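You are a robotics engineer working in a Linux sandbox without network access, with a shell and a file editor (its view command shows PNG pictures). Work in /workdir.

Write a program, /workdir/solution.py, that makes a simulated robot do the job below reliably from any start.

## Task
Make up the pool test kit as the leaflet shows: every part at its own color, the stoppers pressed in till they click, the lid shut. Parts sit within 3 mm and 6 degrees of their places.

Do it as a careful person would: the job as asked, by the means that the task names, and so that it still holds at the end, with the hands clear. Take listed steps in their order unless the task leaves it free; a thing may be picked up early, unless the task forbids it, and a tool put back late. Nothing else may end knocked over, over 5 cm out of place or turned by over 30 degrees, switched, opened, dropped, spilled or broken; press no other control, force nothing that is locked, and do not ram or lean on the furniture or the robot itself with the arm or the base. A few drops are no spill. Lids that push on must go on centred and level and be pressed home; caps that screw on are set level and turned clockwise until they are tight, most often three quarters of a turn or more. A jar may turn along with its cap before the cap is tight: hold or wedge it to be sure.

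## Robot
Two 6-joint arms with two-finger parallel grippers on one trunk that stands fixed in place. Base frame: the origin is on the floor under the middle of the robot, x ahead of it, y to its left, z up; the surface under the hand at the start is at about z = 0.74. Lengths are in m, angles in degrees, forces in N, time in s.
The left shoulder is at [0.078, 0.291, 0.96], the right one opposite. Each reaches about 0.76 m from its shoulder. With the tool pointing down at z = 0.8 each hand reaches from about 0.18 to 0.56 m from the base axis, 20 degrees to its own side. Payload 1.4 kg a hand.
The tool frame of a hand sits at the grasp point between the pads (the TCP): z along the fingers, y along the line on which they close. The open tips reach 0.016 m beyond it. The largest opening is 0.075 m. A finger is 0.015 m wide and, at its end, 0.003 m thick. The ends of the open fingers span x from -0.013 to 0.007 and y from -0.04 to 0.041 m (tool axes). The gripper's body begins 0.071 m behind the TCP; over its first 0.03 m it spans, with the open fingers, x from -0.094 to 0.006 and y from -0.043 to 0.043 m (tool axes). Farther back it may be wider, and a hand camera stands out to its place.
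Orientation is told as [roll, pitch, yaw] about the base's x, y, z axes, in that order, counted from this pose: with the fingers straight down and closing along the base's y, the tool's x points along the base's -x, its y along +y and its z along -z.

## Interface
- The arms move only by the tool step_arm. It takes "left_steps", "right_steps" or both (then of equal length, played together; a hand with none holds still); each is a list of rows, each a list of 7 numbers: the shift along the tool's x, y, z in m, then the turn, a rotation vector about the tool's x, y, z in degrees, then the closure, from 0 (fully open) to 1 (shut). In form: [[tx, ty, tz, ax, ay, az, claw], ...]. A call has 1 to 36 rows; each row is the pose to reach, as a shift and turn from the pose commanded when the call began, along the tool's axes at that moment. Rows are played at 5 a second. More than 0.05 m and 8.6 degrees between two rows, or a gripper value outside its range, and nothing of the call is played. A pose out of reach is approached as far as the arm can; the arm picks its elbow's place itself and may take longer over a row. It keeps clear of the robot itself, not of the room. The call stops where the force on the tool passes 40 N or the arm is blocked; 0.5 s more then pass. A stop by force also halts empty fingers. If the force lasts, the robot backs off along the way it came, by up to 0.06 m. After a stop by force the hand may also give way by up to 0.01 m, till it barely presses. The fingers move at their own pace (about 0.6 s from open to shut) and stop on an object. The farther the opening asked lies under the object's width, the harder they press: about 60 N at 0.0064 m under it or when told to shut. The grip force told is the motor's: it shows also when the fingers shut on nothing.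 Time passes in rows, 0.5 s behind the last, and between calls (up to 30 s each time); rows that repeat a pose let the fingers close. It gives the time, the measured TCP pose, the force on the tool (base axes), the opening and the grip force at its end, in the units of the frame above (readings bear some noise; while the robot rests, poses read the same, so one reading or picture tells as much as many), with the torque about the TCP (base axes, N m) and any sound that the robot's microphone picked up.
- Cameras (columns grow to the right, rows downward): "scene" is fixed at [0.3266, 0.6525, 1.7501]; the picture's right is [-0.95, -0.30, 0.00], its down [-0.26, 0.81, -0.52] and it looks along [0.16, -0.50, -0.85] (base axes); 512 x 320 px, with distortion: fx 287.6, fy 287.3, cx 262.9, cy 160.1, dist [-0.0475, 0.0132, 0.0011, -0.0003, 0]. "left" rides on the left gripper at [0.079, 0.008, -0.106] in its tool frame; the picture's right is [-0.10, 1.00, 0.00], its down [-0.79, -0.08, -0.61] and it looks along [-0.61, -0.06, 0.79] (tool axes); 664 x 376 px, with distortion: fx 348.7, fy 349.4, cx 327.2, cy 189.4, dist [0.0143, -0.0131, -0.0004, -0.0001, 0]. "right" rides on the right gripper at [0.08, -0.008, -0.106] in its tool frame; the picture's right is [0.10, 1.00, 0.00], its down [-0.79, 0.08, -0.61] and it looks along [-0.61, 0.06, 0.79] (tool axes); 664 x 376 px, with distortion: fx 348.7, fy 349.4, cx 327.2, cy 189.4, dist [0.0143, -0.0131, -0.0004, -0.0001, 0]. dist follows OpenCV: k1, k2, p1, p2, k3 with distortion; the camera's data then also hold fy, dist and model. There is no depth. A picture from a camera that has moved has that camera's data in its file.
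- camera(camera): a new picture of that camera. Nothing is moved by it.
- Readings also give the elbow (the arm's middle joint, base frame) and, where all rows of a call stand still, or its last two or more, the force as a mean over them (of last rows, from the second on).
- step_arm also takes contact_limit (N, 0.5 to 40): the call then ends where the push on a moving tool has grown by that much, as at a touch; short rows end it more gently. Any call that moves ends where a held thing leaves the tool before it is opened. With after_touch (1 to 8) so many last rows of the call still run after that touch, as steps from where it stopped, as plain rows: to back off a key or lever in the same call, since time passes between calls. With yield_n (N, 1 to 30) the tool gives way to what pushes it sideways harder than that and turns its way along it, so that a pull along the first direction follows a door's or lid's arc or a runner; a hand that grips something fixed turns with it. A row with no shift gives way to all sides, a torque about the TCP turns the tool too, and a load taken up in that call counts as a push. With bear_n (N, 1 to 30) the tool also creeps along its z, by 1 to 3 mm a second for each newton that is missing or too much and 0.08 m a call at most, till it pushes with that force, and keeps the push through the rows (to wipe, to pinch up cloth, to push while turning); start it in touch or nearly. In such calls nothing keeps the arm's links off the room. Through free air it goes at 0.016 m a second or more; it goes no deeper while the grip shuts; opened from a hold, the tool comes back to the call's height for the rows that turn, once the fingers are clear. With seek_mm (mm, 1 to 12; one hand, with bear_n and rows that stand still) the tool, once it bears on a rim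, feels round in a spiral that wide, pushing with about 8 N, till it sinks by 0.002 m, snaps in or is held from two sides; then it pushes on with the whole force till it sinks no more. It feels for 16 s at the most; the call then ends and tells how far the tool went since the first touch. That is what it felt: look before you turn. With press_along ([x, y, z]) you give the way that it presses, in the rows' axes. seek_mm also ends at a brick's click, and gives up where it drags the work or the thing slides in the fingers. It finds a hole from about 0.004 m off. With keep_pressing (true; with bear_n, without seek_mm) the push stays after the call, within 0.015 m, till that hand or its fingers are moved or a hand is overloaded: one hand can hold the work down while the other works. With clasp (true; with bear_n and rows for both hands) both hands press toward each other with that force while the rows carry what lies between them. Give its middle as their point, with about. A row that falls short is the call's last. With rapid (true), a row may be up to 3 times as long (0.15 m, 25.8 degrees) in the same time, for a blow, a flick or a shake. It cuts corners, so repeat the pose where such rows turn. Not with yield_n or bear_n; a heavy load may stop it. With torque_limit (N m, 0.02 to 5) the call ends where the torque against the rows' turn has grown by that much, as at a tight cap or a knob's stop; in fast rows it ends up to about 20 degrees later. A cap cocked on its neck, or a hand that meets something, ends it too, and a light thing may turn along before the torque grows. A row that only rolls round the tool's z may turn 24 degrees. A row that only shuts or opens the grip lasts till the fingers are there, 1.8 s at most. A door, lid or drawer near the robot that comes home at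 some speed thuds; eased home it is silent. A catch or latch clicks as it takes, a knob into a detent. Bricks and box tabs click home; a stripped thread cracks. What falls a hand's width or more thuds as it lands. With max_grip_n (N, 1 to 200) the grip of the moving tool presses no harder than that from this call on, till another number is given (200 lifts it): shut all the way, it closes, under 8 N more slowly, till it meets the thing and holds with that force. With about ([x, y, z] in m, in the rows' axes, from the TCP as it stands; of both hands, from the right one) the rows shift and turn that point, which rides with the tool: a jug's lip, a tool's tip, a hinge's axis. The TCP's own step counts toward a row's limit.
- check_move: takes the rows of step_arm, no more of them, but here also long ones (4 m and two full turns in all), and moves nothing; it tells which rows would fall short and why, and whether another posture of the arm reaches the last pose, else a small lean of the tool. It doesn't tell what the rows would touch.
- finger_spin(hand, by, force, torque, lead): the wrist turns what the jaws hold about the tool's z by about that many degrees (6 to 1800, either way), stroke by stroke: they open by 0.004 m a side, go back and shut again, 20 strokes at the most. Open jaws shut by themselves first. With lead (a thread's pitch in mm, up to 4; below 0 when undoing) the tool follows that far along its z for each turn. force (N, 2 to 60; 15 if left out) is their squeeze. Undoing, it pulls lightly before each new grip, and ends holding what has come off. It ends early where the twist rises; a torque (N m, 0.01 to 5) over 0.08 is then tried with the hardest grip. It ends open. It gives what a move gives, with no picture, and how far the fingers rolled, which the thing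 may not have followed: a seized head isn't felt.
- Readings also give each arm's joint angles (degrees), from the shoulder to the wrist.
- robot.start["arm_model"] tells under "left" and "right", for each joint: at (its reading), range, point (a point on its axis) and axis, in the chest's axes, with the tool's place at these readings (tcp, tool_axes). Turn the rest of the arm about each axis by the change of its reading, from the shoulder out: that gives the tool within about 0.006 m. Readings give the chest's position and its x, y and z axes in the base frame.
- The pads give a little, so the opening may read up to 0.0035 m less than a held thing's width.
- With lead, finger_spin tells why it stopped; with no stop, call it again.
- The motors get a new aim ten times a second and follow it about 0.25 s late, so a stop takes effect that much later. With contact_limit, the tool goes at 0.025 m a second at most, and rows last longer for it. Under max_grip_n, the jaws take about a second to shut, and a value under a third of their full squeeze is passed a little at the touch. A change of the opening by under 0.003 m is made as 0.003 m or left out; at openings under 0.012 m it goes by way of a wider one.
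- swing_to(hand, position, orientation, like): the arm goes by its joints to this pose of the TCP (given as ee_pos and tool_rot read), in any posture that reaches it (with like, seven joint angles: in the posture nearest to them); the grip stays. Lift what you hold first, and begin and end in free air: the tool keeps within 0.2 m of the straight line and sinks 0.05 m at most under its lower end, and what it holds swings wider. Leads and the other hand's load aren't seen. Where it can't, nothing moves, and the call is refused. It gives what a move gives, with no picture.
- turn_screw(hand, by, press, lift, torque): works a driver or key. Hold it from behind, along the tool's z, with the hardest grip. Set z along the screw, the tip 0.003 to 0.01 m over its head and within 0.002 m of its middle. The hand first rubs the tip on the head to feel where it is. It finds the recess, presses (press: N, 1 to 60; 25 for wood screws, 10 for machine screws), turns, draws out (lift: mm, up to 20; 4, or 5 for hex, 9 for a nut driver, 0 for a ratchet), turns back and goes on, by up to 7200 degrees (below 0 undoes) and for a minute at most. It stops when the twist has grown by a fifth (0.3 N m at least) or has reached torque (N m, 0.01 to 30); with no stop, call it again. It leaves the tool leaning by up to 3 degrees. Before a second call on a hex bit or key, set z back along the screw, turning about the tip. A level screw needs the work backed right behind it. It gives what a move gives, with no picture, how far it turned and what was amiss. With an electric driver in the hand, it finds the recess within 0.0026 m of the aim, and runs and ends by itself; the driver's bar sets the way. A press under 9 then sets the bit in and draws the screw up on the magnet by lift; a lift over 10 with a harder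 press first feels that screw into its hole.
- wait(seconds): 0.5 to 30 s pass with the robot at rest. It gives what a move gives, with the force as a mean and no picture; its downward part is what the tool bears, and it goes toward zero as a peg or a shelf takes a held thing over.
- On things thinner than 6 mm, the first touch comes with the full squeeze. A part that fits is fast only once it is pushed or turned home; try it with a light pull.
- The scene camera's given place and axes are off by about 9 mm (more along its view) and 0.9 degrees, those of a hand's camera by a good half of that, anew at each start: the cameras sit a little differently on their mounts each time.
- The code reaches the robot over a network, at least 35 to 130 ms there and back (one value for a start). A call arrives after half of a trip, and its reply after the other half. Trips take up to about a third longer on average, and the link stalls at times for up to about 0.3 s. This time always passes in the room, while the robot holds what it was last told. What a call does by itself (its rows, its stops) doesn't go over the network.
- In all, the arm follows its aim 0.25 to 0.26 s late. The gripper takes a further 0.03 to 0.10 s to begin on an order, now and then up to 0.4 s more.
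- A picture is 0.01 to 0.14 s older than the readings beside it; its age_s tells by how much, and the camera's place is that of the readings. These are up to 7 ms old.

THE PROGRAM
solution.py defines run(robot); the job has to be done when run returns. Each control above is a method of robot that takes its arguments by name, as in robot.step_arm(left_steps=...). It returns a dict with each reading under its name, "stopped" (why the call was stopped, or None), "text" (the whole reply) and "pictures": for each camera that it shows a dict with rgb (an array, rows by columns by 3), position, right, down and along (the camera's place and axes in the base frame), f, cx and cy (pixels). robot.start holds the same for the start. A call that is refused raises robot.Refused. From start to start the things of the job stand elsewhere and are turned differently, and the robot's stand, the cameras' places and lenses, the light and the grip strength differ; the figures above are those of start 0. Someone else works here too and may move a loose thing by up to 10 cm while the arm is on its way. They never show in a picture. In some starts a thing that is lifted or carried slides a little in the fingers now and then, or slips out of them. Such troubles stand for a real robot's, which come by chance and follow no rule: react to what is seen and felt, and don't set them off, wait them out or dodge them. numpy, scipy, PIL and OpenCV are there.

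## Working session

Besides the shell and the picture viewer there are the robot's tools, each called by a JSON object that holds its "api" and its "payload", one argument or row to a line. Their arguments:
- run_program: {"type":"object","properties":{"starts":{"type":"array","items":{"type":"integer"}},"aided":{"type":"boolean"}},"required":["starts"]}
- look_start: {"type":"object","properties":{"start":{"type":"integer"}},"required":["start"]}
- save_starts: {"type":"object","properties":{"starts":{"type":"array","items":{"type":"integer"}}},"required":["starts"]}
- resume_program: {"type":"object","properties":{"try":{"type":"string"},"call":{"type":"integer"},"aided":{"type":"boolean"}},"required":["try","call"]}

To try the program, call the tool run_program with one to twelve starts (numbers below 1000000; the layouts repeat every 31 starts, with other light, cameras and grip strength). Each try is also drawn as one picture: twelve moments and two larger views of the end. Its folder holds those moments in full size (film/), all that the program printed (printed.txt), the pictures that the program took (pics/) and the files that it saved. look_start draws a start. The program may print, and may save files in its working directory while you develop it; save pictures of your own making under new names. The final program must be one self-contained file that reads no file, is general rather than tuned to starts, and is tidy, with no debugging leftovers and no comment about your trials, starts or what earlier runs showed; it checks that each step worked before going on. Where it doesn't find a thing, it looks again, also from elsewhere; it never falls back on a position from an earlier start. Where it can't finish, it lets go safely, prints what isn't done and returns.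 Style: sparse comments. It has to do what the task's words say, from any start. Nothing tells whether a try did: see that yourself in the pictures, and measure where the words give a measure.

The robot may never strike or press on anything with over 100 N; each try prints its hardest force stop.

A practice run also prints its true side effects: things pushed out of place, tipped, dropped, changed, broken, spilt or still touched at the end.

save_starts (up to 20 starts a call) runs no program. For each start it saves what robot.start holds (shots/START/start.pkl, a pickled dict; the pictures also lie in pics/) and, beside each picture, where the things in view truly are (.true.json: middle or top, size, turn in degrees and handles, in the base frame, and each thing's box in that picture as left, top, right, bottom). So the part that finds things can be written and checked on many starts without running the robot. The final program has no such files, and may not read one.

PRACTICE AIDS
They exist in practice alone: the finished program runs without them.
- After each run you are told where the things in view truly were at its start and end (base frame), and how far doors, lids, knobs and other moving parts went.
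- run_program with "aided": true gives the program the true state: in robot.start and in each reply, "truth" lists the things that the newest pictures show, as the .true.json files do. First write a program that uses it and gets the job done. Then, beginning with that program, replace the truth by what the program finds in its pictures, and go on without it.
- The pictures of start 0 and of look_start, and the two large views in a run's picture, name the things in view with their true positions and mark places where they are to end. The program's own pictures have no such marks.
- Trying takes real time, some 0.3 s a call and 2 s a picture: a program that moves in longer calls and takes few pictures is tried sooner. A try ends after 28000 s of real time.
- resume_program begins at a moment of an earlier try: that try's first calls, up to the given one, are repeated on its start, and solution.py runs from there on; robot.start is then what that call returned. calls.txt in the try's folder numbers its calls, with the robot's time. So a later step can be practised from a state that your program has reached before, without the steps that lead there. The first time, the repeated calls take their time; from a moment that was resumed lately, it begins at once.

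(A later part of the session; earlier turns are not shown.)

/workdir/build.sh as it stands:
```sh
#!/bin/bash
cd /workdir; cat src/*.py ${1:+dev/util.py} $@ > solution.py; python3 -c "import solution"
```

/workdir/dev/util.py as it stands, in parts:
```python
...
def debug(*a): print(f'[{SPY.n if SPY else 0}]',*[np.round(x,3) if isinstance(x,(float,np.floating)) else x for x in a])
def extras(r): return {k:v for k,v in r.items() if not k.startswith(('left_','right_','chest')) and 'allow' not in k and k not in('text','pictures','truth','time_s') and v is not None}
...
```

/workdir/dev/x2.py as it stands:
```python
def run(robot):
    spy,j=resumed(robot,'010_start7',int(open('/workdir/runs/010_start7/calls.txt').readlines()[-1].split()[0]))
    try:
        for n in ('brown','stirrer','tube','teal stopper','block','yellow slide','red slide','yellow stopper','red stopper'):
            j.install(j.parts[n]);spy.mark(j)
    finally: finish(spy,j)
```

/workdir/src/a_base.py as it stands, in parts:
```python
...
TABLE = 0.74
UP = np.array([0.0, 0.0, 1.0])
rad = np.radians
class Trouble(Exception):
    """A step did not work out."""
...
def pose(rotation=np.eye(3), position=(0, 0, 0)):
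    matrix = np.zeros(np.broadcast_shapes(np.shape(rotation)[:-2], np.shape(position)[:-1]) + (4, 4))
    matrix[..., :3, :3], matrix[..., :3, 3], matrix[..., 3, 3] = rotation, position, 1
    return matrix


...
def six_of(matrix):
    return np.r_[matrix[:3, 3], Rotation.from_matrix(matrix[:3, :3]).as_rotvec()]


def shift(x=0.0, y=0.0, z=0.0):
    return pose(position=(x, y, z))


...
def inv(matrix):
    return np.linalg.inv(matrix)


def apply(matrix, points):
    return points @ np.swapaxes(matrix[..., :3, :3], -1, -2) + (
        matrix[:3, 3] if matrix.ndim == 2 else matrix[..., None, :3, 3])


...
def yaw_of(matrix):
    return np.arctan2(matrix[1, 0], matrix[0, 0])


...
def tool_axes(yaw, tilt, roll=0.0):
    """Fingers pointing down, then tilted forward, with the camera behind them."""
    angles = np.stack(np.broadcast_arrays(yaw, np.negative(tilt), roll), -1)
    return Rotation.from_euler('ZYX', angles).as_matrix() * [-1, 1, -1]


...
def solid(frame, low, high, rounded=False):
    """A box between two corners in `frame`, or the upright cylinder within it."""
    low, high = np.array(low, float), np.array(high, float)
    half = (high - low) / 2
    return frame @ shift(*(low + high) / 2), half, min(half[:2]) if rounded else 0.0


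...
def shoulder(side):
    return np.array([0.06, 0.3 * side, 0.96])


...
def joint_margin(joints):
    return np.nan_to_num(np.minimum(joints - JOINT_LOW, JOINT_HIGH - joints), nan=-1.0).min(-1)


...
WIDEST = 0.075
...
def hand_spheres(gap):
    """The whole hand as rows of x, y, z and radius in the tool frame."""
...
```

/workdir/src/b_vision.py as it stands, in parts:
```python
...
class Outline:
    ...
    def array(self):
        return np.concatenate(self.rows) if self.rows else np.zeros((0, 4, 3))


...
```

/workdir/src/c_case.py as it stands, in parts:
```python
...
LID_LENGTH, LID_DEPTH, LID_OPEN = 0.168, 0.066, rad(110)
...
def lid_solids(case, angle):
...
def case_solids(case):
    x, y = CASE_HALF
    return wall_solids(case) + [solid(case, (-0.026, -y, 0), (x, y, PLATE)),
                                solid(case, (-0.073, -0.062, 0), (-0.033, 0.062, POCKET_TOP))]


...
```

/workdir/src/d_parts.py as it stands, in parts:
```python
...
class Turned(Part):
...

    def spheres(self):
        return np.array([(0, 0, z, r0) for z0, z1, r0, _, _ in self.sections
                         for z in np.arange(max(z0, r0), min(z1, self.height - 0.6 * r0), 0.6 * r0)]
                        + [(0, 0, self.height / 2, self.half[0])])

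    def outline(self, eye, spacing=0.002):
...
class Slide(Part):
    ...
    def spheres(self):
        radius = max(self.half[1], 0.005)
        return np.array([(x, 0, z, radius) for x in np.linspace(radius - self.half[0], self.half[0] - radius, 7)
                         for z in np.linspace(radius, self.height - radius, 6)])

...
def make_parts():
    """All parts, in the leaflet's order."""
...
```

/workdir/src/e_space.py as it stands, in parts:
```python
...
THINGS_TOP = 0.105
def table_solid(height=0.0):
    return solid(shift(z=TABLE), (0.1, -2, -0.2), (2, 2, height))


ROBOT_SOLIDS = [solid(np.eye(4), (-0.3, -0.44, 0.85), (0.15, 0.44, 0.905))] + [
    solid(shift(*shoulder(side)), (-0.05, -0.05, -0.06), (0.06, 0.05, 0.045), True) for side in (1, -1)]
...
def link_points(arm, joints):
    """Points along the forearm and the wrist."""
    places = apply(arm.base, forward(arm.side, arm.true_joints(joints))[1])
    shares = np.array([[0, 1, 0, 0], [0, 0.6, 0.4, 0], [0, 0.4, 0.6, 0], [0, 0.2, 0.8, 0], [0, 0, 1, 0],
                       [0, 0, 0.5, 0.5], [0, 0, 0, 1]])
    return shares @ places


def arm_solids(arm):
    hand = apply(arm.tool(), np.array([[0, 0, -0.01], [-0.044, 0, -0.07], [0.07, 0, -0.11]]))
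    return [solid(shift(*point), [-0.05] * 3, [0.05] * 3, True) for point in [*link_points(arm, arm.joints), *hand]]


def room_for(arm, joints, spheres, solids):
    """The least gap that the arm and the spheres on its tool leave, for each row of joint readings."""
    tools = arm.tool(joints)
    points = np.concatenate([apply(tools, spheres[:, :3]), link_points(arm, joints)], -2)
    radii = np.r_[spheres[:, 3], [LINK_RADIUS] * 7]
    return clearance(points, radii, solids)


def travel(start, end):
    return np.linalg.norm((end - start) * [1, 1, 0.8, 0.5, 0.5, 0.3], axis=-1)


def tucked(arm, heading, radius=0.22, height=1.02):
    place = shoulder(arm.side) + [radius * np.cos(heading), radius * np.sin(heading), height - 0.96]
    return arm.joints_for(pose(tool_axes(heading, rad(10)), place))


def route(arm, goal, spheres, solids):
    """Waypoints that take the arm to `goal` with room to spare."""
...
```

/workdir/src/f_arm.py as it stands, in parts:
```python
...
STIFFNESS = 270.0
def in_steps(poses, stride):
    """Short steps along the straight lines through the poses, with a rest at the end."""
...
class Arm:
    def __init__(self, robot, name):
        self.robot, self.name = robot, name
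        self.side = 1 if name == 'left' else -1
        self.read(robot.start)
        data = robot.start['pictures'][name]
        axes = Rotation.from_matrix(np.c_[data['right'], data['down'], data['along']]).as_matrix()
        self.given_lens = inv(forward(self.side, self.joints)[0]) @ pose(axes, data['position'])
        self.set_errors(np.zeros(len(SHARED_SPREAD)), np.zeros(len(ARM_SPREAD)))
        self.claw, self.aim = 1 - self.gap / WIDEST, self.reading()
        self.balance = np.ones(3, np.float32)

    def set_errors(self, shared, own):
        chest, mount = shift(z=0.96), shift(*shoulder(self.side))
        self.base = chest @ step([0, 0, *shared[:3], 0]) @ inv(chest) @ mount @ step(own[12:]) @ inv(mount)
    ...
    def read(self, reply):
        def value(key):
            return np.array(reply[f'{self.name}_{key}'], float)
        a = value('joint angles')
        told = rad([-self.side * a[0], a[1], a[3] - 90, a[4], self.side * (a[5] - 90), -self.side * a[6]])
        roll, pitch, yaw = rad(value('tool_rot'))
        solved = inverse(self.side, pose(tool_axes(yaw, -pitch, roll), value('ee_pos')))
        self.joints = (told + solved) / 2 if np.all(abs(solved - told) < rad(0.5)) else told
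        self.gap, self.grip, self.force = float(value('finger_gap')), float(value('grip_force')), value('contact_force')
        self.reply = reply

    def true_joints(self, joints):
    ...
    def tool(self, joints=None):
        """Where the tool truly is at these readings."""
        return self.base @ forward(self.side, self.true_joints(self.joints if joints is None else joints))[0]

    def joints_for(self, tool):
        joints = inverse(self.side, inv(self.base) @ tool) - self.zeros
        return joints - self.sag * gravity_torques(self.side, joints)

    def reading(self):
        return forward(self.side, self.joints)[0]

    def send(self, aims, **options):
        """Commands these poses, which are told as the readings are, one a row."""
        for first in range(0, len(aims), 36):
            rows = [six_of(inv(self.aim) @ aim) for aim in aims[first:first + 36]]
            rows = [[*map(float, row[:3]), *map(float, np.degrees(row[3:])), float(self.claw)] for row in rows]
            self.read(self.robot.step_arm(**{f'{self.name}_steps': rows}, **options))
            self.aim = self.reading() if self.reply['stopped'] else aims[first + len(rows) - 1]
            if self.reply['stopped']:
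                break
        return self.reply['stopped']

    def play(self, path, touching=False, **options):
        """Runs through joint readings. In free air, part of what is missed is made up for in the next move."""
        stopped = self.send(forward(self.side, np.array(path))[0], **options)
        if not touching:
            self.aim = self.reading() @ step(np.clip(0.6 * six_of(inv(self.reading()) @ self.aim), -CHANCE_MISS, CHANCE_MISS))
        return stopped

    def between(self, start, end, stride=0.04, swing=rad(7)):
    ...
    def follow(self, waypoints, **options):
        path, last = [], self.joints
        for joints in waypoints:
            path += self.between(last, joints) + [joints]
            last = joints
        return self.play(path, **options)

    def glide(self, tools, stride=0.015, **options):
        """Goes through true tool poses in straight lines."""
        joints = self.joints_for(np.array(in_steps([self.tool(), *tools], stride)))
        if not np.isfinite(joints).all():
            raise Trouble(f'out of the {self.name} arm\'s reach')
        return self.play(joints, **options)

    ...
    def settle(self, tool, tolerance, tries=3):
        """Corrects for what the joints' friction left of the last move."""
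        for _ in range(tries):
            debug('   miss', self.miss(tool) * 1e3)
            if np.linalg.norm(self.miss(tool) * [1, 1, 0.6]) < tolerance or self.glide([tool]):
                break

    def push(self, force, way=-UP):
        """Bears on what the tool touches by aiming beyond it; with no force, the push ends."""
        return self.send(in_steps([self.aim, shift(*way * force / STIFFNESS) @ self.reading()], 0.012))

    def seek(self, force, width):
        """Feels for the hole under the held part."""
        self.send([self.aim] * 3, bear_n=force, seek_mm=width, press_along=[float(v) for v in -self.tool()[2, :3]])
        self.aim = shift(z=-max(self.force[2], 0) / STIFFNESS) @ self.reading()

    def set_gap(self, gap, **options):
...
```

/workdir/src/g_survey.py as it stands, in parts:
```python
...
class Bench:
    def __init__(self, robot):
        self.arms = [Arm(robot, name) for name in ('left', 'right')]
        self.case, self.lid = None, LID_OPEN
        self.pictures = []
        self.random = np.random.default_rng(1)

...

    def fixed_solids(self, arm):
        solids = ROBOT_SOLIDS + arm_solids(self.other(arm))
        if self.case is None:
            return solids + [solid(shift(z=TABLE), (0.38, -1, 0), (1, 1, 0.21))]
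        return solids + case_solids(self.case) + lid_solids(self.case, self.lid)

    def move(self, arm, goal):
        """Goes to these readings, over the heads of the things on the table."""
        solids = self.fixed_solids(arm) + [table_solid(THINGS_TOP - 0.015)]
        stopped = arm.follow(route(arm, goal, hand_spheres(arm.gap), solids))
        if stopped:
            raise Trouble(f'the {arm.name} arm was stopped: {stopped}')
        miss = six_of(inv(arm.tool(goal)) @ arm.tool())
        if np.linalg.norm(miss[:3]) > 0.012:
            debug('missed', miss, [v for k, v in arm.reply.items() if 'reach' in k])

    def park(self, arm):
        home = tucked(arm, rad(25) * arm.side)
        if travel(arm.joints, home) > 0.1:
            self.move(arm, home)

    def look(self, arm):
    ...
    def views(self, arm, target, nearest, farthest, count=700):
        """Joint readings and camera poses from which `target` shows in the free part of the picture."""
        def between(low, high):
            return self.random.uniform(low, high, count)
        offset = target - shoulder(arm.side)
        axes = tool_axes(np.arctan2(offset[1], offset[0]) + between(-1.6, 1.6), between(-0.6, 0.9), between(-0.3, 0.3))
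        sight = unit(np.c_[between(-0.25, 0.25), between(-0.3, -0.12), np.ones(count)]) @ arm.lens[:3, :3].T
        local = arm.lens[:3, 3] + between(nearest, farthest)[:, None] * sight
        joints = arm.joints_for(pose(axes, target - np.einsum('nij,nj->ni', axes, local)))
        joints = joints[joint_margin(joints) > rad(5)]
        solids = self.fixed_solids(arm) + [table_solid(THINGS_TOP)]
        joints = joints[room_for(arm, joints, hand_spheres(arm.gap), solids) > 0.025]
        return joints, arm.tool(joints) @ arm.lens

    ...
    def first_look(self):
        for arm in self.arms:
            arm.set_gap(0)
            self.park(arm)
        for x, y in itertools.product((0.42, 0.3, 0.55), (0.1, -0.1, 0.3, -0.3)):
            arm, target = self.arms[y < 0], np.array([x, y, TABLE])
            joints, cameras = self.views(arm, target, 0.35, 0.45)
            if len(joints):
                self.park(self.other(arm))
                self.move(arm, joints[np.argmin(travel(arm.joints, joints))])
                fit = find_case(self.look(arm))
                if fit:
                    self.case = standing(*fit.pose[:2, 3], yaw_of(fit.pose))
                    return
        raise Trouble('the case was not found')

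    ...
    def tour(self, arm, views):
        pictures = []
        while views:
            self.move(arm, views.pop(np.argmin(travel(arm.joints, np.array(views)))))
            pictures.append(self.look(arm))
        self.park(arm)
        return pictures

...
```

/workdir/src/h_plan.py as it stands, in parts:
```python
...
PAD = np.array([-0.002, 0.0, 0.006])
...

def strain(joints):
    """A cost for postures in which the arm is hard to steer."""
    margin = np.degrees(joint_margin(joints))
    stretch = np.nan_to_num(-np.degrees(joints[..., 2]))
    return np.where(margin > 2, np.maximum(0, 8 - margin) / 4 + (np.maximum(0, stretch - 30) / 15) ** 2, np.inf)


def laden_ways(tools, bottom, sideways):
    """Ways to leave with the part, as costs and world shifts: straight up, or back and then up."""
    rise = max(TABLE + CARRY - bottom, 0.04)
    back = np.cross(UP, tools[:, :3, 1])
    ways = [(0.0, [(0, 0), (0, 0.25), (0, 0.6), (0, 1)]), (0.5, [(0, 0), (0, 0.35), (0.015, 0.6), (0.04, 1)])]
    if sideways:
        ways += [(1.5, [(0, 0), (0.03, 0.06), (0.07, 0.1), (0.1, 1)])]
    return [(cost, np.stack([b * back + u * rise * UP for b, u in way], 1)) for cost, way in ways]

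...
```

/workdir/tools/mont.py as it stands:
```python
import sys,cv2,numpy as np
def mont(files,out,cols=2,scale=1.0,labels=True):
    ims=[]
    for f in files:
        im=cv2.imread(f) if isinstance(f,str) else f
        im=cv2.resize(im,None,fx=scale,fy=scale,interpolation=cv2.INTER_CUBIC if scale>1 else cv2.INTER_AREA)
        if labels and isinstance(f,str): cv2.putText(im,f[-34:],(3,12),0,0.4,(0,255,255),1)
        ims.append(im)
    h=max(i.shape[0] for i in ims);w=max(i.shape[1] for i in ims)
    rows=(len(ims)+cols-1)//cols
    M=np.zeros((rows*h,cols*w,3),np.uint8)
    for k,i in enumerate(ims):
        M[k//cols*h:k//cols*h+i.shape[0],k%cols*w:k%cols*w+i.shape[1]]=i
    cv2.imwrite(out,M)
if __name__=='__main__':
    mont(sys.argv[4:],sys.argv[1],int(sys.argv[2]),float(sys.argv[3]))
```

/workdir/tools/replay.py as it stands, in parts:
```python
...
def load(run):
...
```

View /workdir/v/m.png

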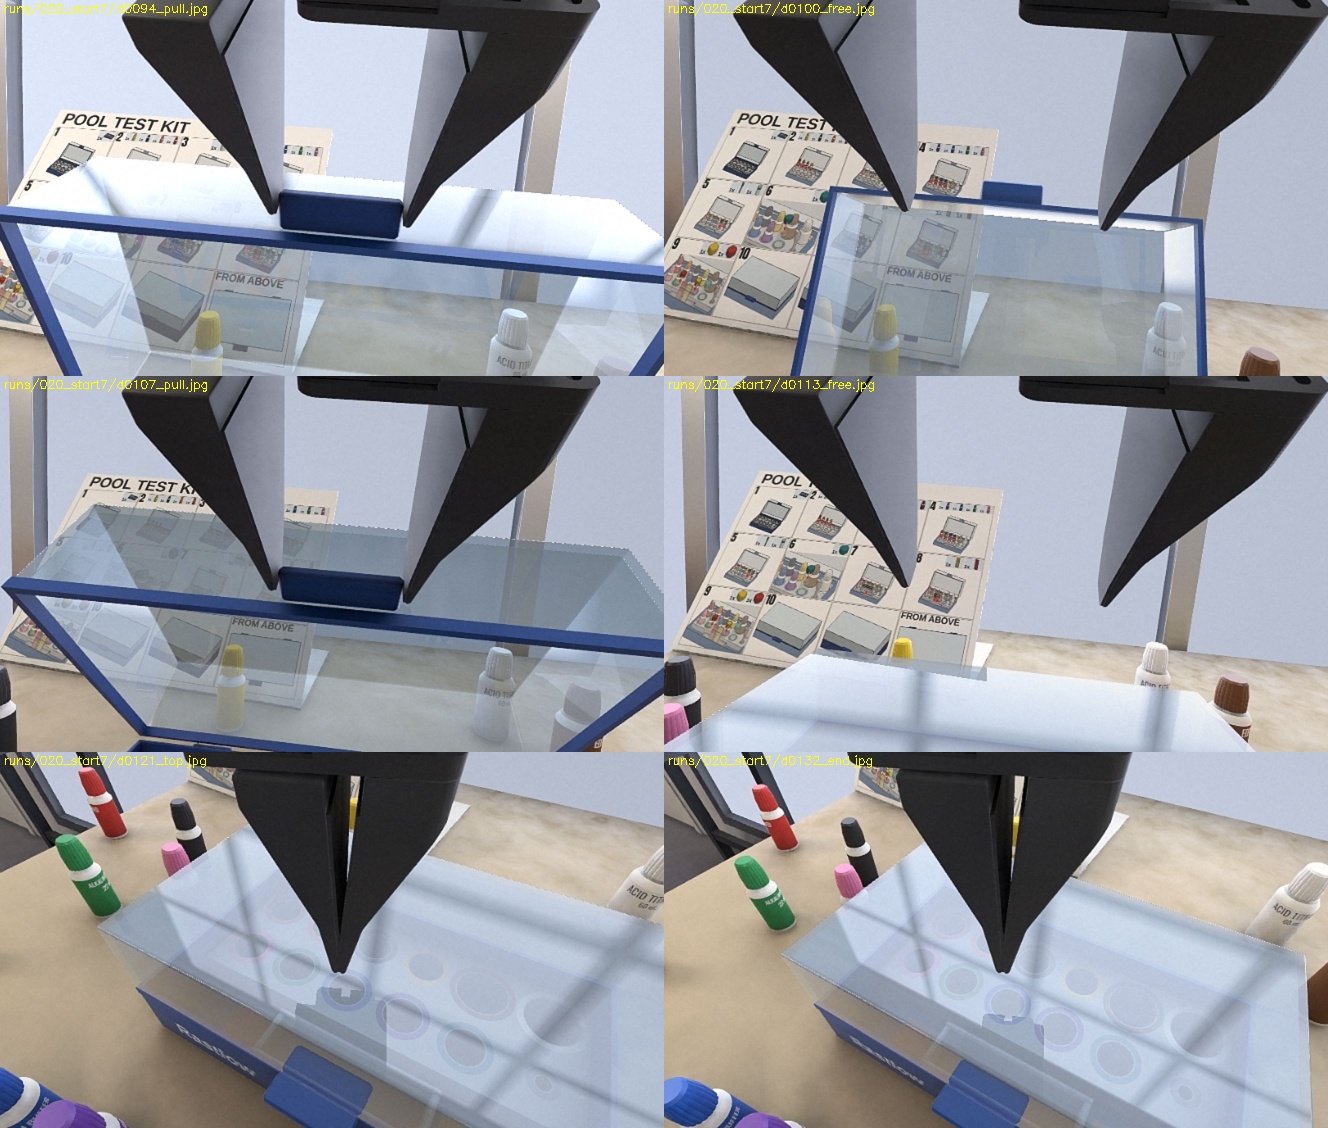

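```bash
cd /workdir && ./build.sh dev/x2.py && cat > tools/p2.py <<'E'
from replay import *
LY=pickle.load(open('../v/layouts.pkl','rb'))
st=pickle.load(open('../shots/0/start.pkl','rb'))
b=Bench(types.SimpleNamespace(start=st))
for s,(case,T) in LY.items():
    o=f'{s:2d} case({case[0,3]:.2f},{case[1,3]:.2f},{np.degrees(yaw_of(case)):.0f}) miss={[n for n in make_parts() if n not in T]} '
    if 'block' in T:
        F=T['block'];d=F[:2,3]-shoulder(-1)[:2];be=np.arctan2(d[1],d[0])
        ok=[]
        for y in range(-90,91,5):
            tools=np.array([pose(tool_axes(be+rad(y),rad(t)),F[:3,3]+[0,0,.068])@shift(*-PAD) for t in range(0,75,5)])
            if np.min(strain(b.arms[1].joints_for(tools)))<3: ok.append(y)
        o+=f"block({F[0,3]:.2f},{F[1,3]:.2f}) r{np.hypot(*d):.2f} rel{(np.degrees(yaw_of(F)-be)+180)%360-180:.0f} toolyaw {min(ok,default=None)}..{max(ok,default=None)} incase{(apply(inv(case),F[:3,3])[:2]*1e3).round()}"
    print(o)
E
cd tools && python3 p2.py
```

```text
 0 case(0.49,0.12,-1) miss=['teal stopper'] block(0.69,-0.12) r0.65 rel-122 toolyaw -55..55 incase[ 202. -241.]
 1 case(0.44,-0.07,0) miss=['teal stopper'] block(0.63,-0.36) r0.57 rel-70 toolyaw -70..70 incase[ 192. -291.]
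 2 case(0.44,0.07,-0) miss=['teal stopper', 'yellow stopper'] block(0.42,-0.22) r0.37 rel66 toolyaw -90..90 incase[ -16. -295.]
 3 case(0.33,0.03,3) miss=[] block(0.20,-0.27) r0.15 rel-92 toolyaw -90..90 incase[-143. -296.]
 4 case(0.50,0.03,0) miss=['teal stopper', 'yellow stopper'] block(0.45,-0.22) r0.39 rel-32 toolyaw -90..90 incase[ -53. -247.]
 5 case(0.44,-0.02,-1) miss=['teal stopper', 'yellow stopper'] block(0.39,-0.26) r0.33 rel-101 toolyaw -90..90 incase[ -47. -236.]
 6 case(0.48,0.04,2) miss=['teal stopper', 'yellow stopper'] block(0.65,-0.21) r0.60 rel75 toolyaw -65..65 incase[ 163. -252.]
 7 case(0.38,-0.03,-2) miss=[] block(0.40,-0.50) r0.39 rel-139 toolyaw -90..90 incase[  33. -463.]
 8 case(0.49,-0.08,0) miss=['teal stopper', 'yellow stopper'] block(0.56,-0.53) r0.55 rel-136 toolyaw -70..70 incase[  69. -449.]
 9 case(0.33,-0.03,-1) miss=['teal stopper'] block(0.34,-0.48) r0.34 rel-24 toolyaw -90..90 incase[  17. -448.]
10 case(0.44,-0.02,1) miss=['teal stopper', 'yellow stopper'] block(0.30,-0.14) r0.29 rel-144 toolyaw -90..90 incase[-133. -120.]
13 case(0.35,-0.02,-2) miss=['teal stopper', 'yellow stopper'] block(0.19,-0.11) r0.23 rel-153 toolyaw -90..90 incase[-152.  -96.]
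14 case(0.48,0.03,0) miss=[] block(0.77,-0.13) r0.73 rel-41 toolyaw -15..15 incase[ 293. -158.]
15 case(0.52,-0.04,-8) miss=['teal stopper', 'yellow stopper'] block(0.68,-0.33) r0.62 rel-171 toolyaw -60..60 incase[ 197. -266.]
16 case(0.44,-0.01,-2) miss=['teal stopper', 'yellow stopper'] block(0.69,-0.40) r0.64 rel22 toolyaw -55..55 incase[ 266. -382.]
17 case(0.44,-0.08,-1) miss=['teal stopper', 'yellow stopper'] block(0.70,-0.20) r0.65 rel-28 toolyaw -55..55 incase[ 267. -113.]
18 case(0.40,0.12,-1) miss=[] block(0.44,-0.32) r0.38 rel39 toolyaw -90..90 incase[  54. -437.]
19 case(0.48,0.07,-1) miss=['teal stopper', 'yellow stopper'] block(0.36,-0.36) r0.31 rel-2 toolyaw -90..90 incase[-112. -428.]
```

```bash
cd /workdir && grep -v "miss" runs/016_start7/printed.txt | cut -c1-170 | awk '/teal stopper right/,/block right/' ; grep -v miss runs/016_start7/printed.txt | cut -c1-150 | awk '/red slide right/,0' | grep -v "held\|case"
```

```text
[172] teal stopper right 2.054 tilt 5.0 0.024
[175]  seen 0.8 28 [ 1.69 -2.3   1.21 -0.33  0.36 -0.  ]
[177]  gap 24.1 38.7 [0.4 0.1 0.5]
[180]  held 0.703 26 [ -1.27   0.24   2.1    3.38 -14.15   0.09]
[184]  held 0.432 16 [-0.62  0.44  0.63  0.42 -3.51  0.3 ]
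[184]  case 0.991 219 [-0.7   0.81  0.05 -2.39  1.23  1.74]
[184]  host 0.532 41 [ 1.75  2.08  0.78  0.23 14.53 -0.  ]
[184]  rel [-2.83 -1.39 27.9  -4.96 -5.18  0.53]
[189]  held 0.405 15 [-0.36  0.5   0.29  1.   -6.3   0.32]
[189]  case 0.995 217 [-0.54  0.9   0.13 -1.62  2.66  0.5 ]
[189]  host 0.603 44 [ 1.73  1.9   1.1  -1.42 14.92 -0.  ]
[189]  rel [-0.48  0.63 12.   -1.42 -3.61  0.28]
[194]  down [-3.82 -1.75 -6.4 ] [3.1 1.1 7.7] {}
[197]  seek [-2.69 -1.53 -5.06] [-1.1 -0.4  9.3] {'the right tool went since the first touch': [-0.0005, 0.0002, -0.0006]}
[198]  push 5 [ 9.65  6.04 -6.81] [-4.6 -2.9  1.7] {}
[199]  push 10 [10.67  7.46 -5.92] [ 3.3  2.5 10.9] {}
[200]  push 15 [11.75  7.48 -4.26] [ 1.5  0.1 19.2] {}
[201]  push 20 [4.97 1.14 4.22] [ 1.4  0.7 24.4] {}
[202]  push 25 [-5.23 -5.38 12.47] [-2.2 -1.7 31.4] {}
[203]  push 30 [-5.41 -6.93  3.98] [ 0.  -0.2  2.2] {'stopped': 'stopped in row 3 (right hand): the force on the tool passed its limit at 45 N (the readings are from afte
[204]  ease [-9.83 -9.65  4.48] [0.  0.4 3.1]
[207]  open [-8.79 -9.08  7.81] [-1.9 -1.6  1.8] 0.034
[208]  left [-0.56  0.66 16.24]
[210]  case 0.991 226 [-0.28 -0.32  0.68 -2.92  0.93 -0.99]
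[210]  host 0.525 32 [ 1.94  2.14  0.64 -0.29 14.2  -0.  ]
[210]  done 0.697 23 [-4.9  -0.17  4.18  4.1  -3.2   0.  ]
[210] block right 0.453 tilt 15.0 0.028
[265] red slide right 2.887 tilt 0.0 0.004
[268]  seen 0.776 66 [ 1.22 -0.98 -0.18 48.48  6.79 -2.64]
[271]  gap 3.1 34.4 [-2.   0.5  0.1]
[278]  host 0.871 149 [-0.03  0.77 -0.68 -2.36  0.83  0.06]
[278]  rel [ -2.08   0.66  89.52   5.4   16.22 -11.46]
[281]  host 0.792 145 [-0.32  0.74 -0.87 -0.82  3.48 -3.79]
[281]  rel [ 0.87 -0.31 71.44 -1.36  2.61 -2.56]
[285]  down [-0.01 -0.76  5.7 ] [0.5 0.5 0.9] {'stops so far': '1, the hardest at 45 N'}
[286]  ease [ 0.33 -1.05  5.43] [-2.  -2.5  0.2]
[289]  open [ 0.   -1.41  5.48] [-0.3 -0.3  0.4] 0.014
[290]  left [ 0.04 -0.07  4.64]
[292]  host 0.786 136 [-0.19  0.71 -0.93 -1.75 -0.21 -3.06]
[292]  done 0.881 37 [  1.45  -0.48  -0.83 -10.42  11.63  -0.01]
[292] yellow stopper right 2.26 tilt 0.0 0.024
[295]  seen 1.0 31 [ 1.7  -1.03 -1.2  -0.11 -0.22  0.  ]
[298]  gap 22.4 37.4 [ 0.  -0.1  0.4]
[305]  host 0.736 92 [-0.35  0.65 -0.45 -3.63 -6.33  3.86]
[305]  rel [ -0.62  -0.02  30.2   -5.34 -12.5   -5.44]
[308]  host 0.702 85 [-1.2   0.69 -1.08 -0.67 -1.    0.53]
[308]  rel [-0.93  0.39 15.1   6.15  4.54  2.06]
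[310]  down [-0.36 -0.93  1.26] [0.9 1.3 4. ] {'stops so far': '1, the hardest at 45 N'}
[311]  push 5 [-0.26 -1.38  2.65] [-0.9 -1.4 11.2] {'stops so far': '1, the hardest at 45 N'}
[312]  push 10 [-0.67 -0.39  4.79] [-0.9  1.  18.5] {'heard': 'snap', 'stops so far': '1, the hardest at 45 N'}
[313]  push 15 [ 0.14 -0.31  6.91] [-2.8  1.3 29.1] {'stops so far': '1, the hardest at 45 N'}
[314]  push 20 [ 1.88  1.29 12.97] [-7.3 -0.7 35.4] {'stops so far': '1, the hardest at 45 N'}
[315]  push 25 [4.01 2.26 3.54] [0.2 2.2 5.7] {'stopped': 'stopped in row 2 (right hand): the force on the tool passed its limit at 42 N (the readings
[316]  push 30 [7.04 4.72 2.98] [1.8 4.4 6.1] {'stopped': 'stopped in row 8 (right hand): the force on the tool passed its limit at 44 N (the readings
[317]  ease [6.86 4.52 3.07] [-0.2  2.6  5.9]
[320]  open [2.47 1.57 7.28] [0.2 1.4 2.5] 0.034
[321]  left [-3.05  1.12 14.93]
[323]  host 0.886 171 [-0.05  0.33 -0.79 -1.85 -2.24 -3.43]
[323]  done 0.515 17 [-0.74 -0.64  0.22 -2.27 -6.48 -0.  ]
[323] {'name': 'yellow stopper', 'centre': [0.337, -0.068, 0.827], 'size': [0.024, 0.024, 0.022], 'yaw': -162.0, 'tilt': 0, 'foot_top_z': [0.816, 0.83
[323] red stopper right 2.235 tilt 0.0 0.024
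[326]  seen 0.969 31 [ 1.44 -0.73 -0.7  -0.02 -0.26 -0.  ]
[329]  gap 22.8 38.6 [-0.5  0.4  0.3]
[336]  host 0.763 100 [ 0.32 -0.06 -1.53  1.67 -5.26 -5.65]
[336]  rel [  2.85  -1.95  31.38   1.32 -14.8   -9.11]
[339]  host 0.759 88 [ 0.3  -0.03 -1.39 -0.72 -2.71 -4.54]
[339]  rel [-0.11  1.29 13.52 -2.43 -5.51 -0.89]
[343]  down [-0.95 -1.19  0.33] [0.5 0.  3.7] {'stops so far': '3, the hardest at 45 N'}
[344]  push 5 [-1.64 -0.83  0.72] [-0.6  0.2  8.3] {'stops so far': '3, the hardest at 45 N'}
[345]  push 10 [-2.   -0.83  2.47] [ 0.9  2.8 15.5] {'stops so far': '3, the hardest at 45 N'}
[346]  push 15 [-1.54 -1.15  4.41] [-0.7  1.5 22.3] {'heard': 'snap', 'stops so far': '3, the hardest at 45 N'}
[347]  push 20 [-0.81 -0.6   7.  ] [-2.7  1.1 29.3] {'stops so far': '3, the hardest at 45 N'}
[348]  push 25 [ 0.71  0.58 15.14] [-6.3 -2.4 33.7] {'stops so far': '3, the hardest at 45 N'}
[349]  push 30 [3.2  1.69 3.67] [1.5 1.9 4. ] {'stopped': 'stopped in row 2 (right hand): the force on the tool passed its limit at 42 N (the readings
[350]  ease [3.16 1.13 4.63] [-0.3  0.9  5.5]
[353]  open [ 1.03 -0.89 11.01] [0.2 0.9 0.9] 0.034
[354]  left [-1.85  0.04 17.45]
[356]  host 0.772 95 [ 0.62  1.18 -0.75 -5.5  -0.2   2.21]
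[356]  done 0.471 16 [-0.91  0.26  4.23  4.85  3.82 -0.  ]
[356] {'name': 'red stopper', 'centre': [0.336, 0.01, 0.827], 'size': [0.024, 0.024, 0.022], 'yaw': -146.0, 'tilt': 0, 'foot_top_z': [0.816, 0.838]}
```

```bash
cd /workdir/tools && python3 - <<'E'
from replay import *
LY=pickle.load(open('../v/layouts.pkl','rb'))
for s,(case,T) in LY.items():
    o=f'{s:2d} case({case[0,3]:.2f},{case[1,3]:.2f}) '
    for n,F in T.items():
        d=F[:2,3]-case[:2,3]
        if d[0]>.13 and d[1]>-.2 and 'lid' not in n: o+=f'{n}({d[0]*1e3:.0f},{d[1]*1e3:.0f}) '
    print(o)
E
cd ..; rm -f v/m.png; python3 tools/mont.py v/m.png 3 0.85 shots/{3,5,9,10,13,17,18,2,14}/pics/000_scene.png
```

```text
 0 case(0.49,0.12) 
 1 case(0.44,-0.07) black(135,359) 
 2 case(0.44,0.07) 
 3 case(0.33,0.03) yellow(217,64) tube(221,-123) leaflet(362,212) 
 4 case(0.50,0.03) pink(172,193) 
 5 case(0.44,-0.02) red(205,232) black(136,336) tube(158,-159) 
 6 case(0.48,0.04) 
 7 case(0.38,-0.03) yellow(183,107) white(217,-177) leaflet(343,233) 
 8 case(0.49,-0.08) yellow(150,287) blue(206,190) pink(153,384) brown(201,-167) 
 9 case(0.33,-0.03) pink(192,113) leaflet(341,225) 
10 case(0.44,-0.02) red(170,420) purple(170,152) 
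13 case(0.35,-0.02) blue(198,254) 
14 case(0.48,0.03) pink(131,375) block(294,-156) 
15 case(0.52,-0.04) 
16 case(0.44,-0.01) pink(137,392) orange(185,273) brown(245,-193) 
17 case(0.44,-0.08) purple(171,391) orange(138,184) block(266,-115) 
18 case(0.40,0.12) brown(195,-165) 
19 case(0.48,0.07) red(157,265) pink(156,171) tube(204,-179) 
```

View /workdir/v/m.png

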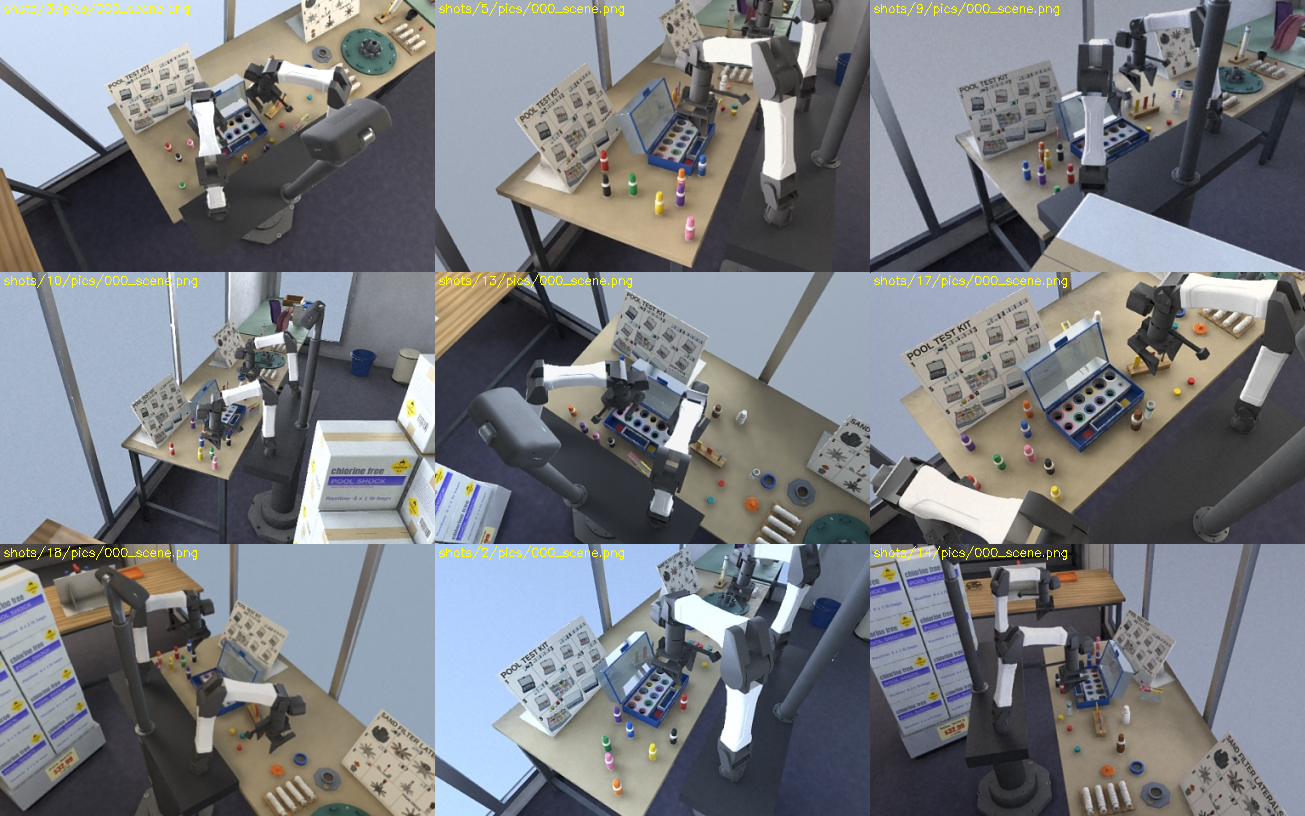

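```bash
cd /workdir && cp -r src /tmp/src_v1 && python3 - <<'E'
import re
def sub(f,a,b,n=1):
    s=open(f).read(); assert a in s,(f,a); open(f,'w').write(s.replace(a,b,n))
# --- space
sub('src/e_space.py','''def arm_solids(arm):
    hand = apply(arm.tool(), np.array([[0, 0, -0.01], [-0.044, 0, -0.07], [0.07, 0, -0.11]]))
    return [solid(shift(*point), [-0.05] * 3, [0.05] * 3, True) for point in [*link_points(arm, arm.joints), *hand]]
''','''def arm_solids(arm, joints):
    hand = apply(arm.tool(joints), np.array([[0, 0, -0.01], [-0.044, 0, -0.07], [0.07, 0, -0.11]]))
    return [solid(shift(*point), [-0.05] * 3, [0.05] * 3, True) for point in [*link_points(arm, joints), *hand]]
''')
sub('src/e_space.py','''def tucked(arm, heading, radius=0.22, height=1.02):
    place = shoulder(arm.side) + [radius * np.cos(heading), radius * np.sin(heading), height - 0.96]
    return arm.joints_for(pose(tool_axes(heading, rad(10)), place))
''','''def strain(joints):
    """A cost for postures in which the arm is hard to steer."""
    margin = np.degrees(joint_margin(joints))
    stretch = np.nan_to_num(-np.degrees(joints[..., 2]))
    return np.where(margin > 2, np.maximum(0, 8 - margin) / 4 + (np.maximum(0, stretch - 30) / 15) ** 2, np.inf)


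def tucked(arm, heading, radius=0.22, height=1.02, tilt=rad(10)):
    place = shoulder(arm.side) + [radius * np.cos(heading), radius * np.sin(heading), height - 0.96]
    return arm.joints_for(pose(tool_axes(heading, tilt), place))


def home(arm):
    return tucked(arm, rad(25) * arm.side)
''')
# --- survey
sub('src/g_survey.py','''    def fixed_solids(self, arm):
        solids = ROBOT_SOLIDS + arm_solids(self.other(arm))
        if self.case is None:
            return solids + [solid(shift(z=TABLE), (0.38, -1, 0), (1, 1, 0.21))]
        return solids + case_solids(self.case) + lid_solids(self.case, self.lid)

    def move(self, arm, goal):
        """Goes to these readings, over the heads of the things on the table."""
        solids = self.fixed_solids(arm) + [table_solid(THINGS_TOP - 0.015)]
        stopped = arm.follow(route(arm, goal, hand_spheres(arm.gap), solids))
        if stopped:
            raise Trouble(f'the {arm.name} arm was stopped: {stopped}')
        miss = six_of(inv(arm.tool(goal)) @ arm.tool())
        if np.linalg.norm(miss[:3]) > 0.012:
            debug('missed', miss, [v for k, v in arm.reply.items() if 'reach' in k])

    def park(self, arm):
        home = tucked(arm, rad(25) * arm.side)
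        if travel(arm.joints, home) > 0.1:
            self.move(arm, home)
''','''    def leaflet_space(self):
        """The back of the table, where the leaflet stands."""
        return solid(self.case, (self.free_depth, -0.08, 0), (0.6, 0.7, 0.32))

    def fixed_solids(self, arm):
        other = self.other(arm)
        solids = ROBOT_SOLIDS + arm_solids(other, other.joints)
        if self.case is None:
            return solids + [solid(shift(z=TABLE), (0.38, -1, 0), (1, 1, 0.21))]
        return solids + case_solids(self.case) + lid_solids(self.case, self.lid) + [self.leaflet_space()]

    def move(self, arm, goal):
        """Goes to these readings, over the heads of the things on the table."""
        solids = self.fixed_solids(arm) + [table_solid(THINGS_TOP - 0.015)]
        arm.follow(route(arm, goal, arm.spheres(), solids))
        if np.linalg.norm(arm.miss(arm.tool(goal))) > 0.012:
            debug('missed', arm.miss(arm.tool(goal)) * 1e3, np.degrees(goal), extras(arm.reply))

    def park(self, arm):
        if travel(arm.joints, home(arm)) > 0.1:
            self.move(arm, home(arm))
''')
sub('src/g_survey.py',"        self.case, self.lid = None, LID_OPEN\n","        self.case, self.lid, self.free_depth = None, LID_OPEN, 0.24\n")
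sub('src/g_survey.py',"joints = joints[joint_margin(joints) > rad(5)]","joints = joints[(strain(joints) < 1) & (joint_margin(joints) > rad(5)) & (abs(arm.tool(joints)[:, 1, 3]) < 0.6)]")
sub('src/g_survey.py','''        while views:
            self.move''','''        if views:
            self.park(self.other(arm))
            arm.claw = 1.0
        while views:
            self.move''')
sub('src/g_survey.py','''        self.park(arm)
        return pictures''','''        return pictures''')
sub('src/g_survey.py','''        for arm in self.arms:
            self.park(self.other(arm))
            joints, cameras = self.views(arm, wells''','''        for arm in self.arms:
            joints, cameras = self.views(arm, wells''')
sub('src/g_survey.py','''        solids = self.fixed_solids(arm) + [table_solid(THINGS_TOP)]
        joints = joints[room_for(arm, joints, hand_spheres(arm.gap), solids) > 0.025]''','''        solids = self.fixed_solids(arm, True) + [table_solid(THINGS_TOP)]
        joints = joints[room_for(arm, joints, hand_spheres(0.0), solids) > 0.025]''')
sub('src/g_survey.py','''    def fixed_solids(self, arm):
        other = self.other(arm)
        solids = ROBOT_SOLIDS + arm_solids(other, other.joints)
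''','''    def fixed_solids(self, arm, other_parked=False):
        other = self.other(arm)
        solids = ROBOT_SOLIDS + arm_solids(other, home(other) if other_parked else other.joints)
''')
# --- arm
sub('src/f_arm.py','''        self.balance = np.ones(3, np.float32)
''','''        self.balance = np.ones(3, np.float32)
        self.load = np.zeros((0, 4))
        self.sounds = ''
''')
sub('src/f_arm.py','''        self.reply = reply
''','''        self.reply = reply
''')
sub('src/f_arm.py','''    def send(self, aims, **options):''','''    def spheres(self):
        """The hand and what it holds."""
        return np.r_[hand_spheres(round(max(self.gap, (1 - self.claw) * WIDEST), 3)), self.load]

    def send(self, aims, **options):''')
sub('src/f_arm.py','''            if self.reply['stopped']:
                break
        return self.reply['stopped']
''','''            self.sounds += str(self.reply.get('heard') or '')
            if self.reply['stopped']:
                raise Trouble(f'the {self.name} arm was stopped: {self.reply["stopped"]}')
''')
sub('src/f_arm.py','''        stopped = self.send(forward''','''        self.send(forward''')
sub('src/f_arm.py','''        return stopped
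''','')
sub('src/f_arm.py','return self.play(path, **options)','self.play(path, **options)')
sub('src/f_arm.py','return self.play(joints, **options)','self.play(joints, **options)')
sub('src/f_arm.py','''            debug('   miss', self.miss(tool) * 1e3)
            if np.linalg.norm(self.miss(tool) * [1, 1, 0.6]) < tolerance or self.glide([tool]):
                break
''','''            if np.linalg.norm(self.miss(tool) * [1, 1, 0.6]) > tolerance:
                self.glide([tool])
''')
sub('src/f_arm.py','''    def push(self, force, way=-UP):
        """Bears on what the tool touches by aiming beyond it; with no force, the push ends."""
        return self.send(in_steps([self.aim, shift(*way * force / STIFFNESS) @ self.reading()], 0.012))
''','''    def ease(self):
        """Ends a push by aiming at where the tool is."""
        self.send(in_steps([self.aim, self.reading()], 0.015))
''')
sub('src/f_arm.py','''        self.aim = shift(z=-max(self.force[2], 0) / STIFFNESS) @ self.reading()
''','''        self.aim = shift(z=-max(self.force[2], 0) / STIFFNESS) @ self.reading()
''')
E
sed -n '/def seek/,/def set_gap/p' src/f_arm.py; grep -n "seek" -A3 runs/01[1-5]*/printed.txt | cut -c1-260 | head -60
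```

```text
    def seek(self, force, width):
        """Feels for the hole under the held part."""
        self.send([self.aim] * 3, bear_n=force, seek_mm=width, press_along=[float(v) for v in -self.tool()[2, :3]])
        self.aim = shift(z=-max(self.force[2], 0) / STIFFNESS) @ self.reading()

    def set_gap(self, gap, **options):
runs/011_start0/printed.txt:34:[112]  seek [ 1.14 -0.47  1.6 ] [-0.8  0.8 10.2] {"left joints allow a turn about the tool's z of": [120.0, -120.0], 'the left tool went since the first touch': [0.0003, -0.0001, -0.0002]}
runs/011_start0/printed.txt-35-[115]  open [0.52 0.47 3.57] [ 1.  -0.3  0.4] 0.036
runs/011_start0/printed.txt-36-[118]  done 0.585 48 [-2.03  0.07  1.45 -1.22 -9.74  0.  ]
runs/011_start0/printed.txt-37-[118] black left 0.457 tilt 30.0 0.026
--
runs/011_start0/printed.txt:50:[138]  seek [ 3.36 -1.73 -3.23] [-2.9 -0.5 12.4] {"left joints allow a turn about the tool's z of": [90.0, -140.0], 'the left tool went since the first touch': [0.0002, -0.0003, -0.0007]}
runs/011_start0/printed.txt-51-[141]  open [ 0.45 -1.2  -7.58] [-3.6  1.4  9. ] 0.036
runs/011_start0/printed.txt-52-[144]  done 0.667 40 [-0.78  1.06  1.   23.75 -8.89 -0.  ]
--
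runs/015_start0/printed.txt:21:[132] seek [  0.5   -1.73 -24.25] [0.4 0.8 8.4] 19.8 {'ince the first touch': [0.0002, -0.0013, -0.0001]}
runs/015_start0/printed.txt-22-[133] zero [  0.26  -1.63 -24.53] [1.2 0.  8.6] 1.0 {}
runs/015_start0/printed.txt-23-[134] up10 [ -0.02  -2.15 -23.98] [ 3.3 -0.2  4.4] 0.9 {}
runs/015_start0/printed.txt-24-[135] up10 [  0.15  -1.54 -23.1 ] [10.3 -4.   0. ] 1.0 {}
```

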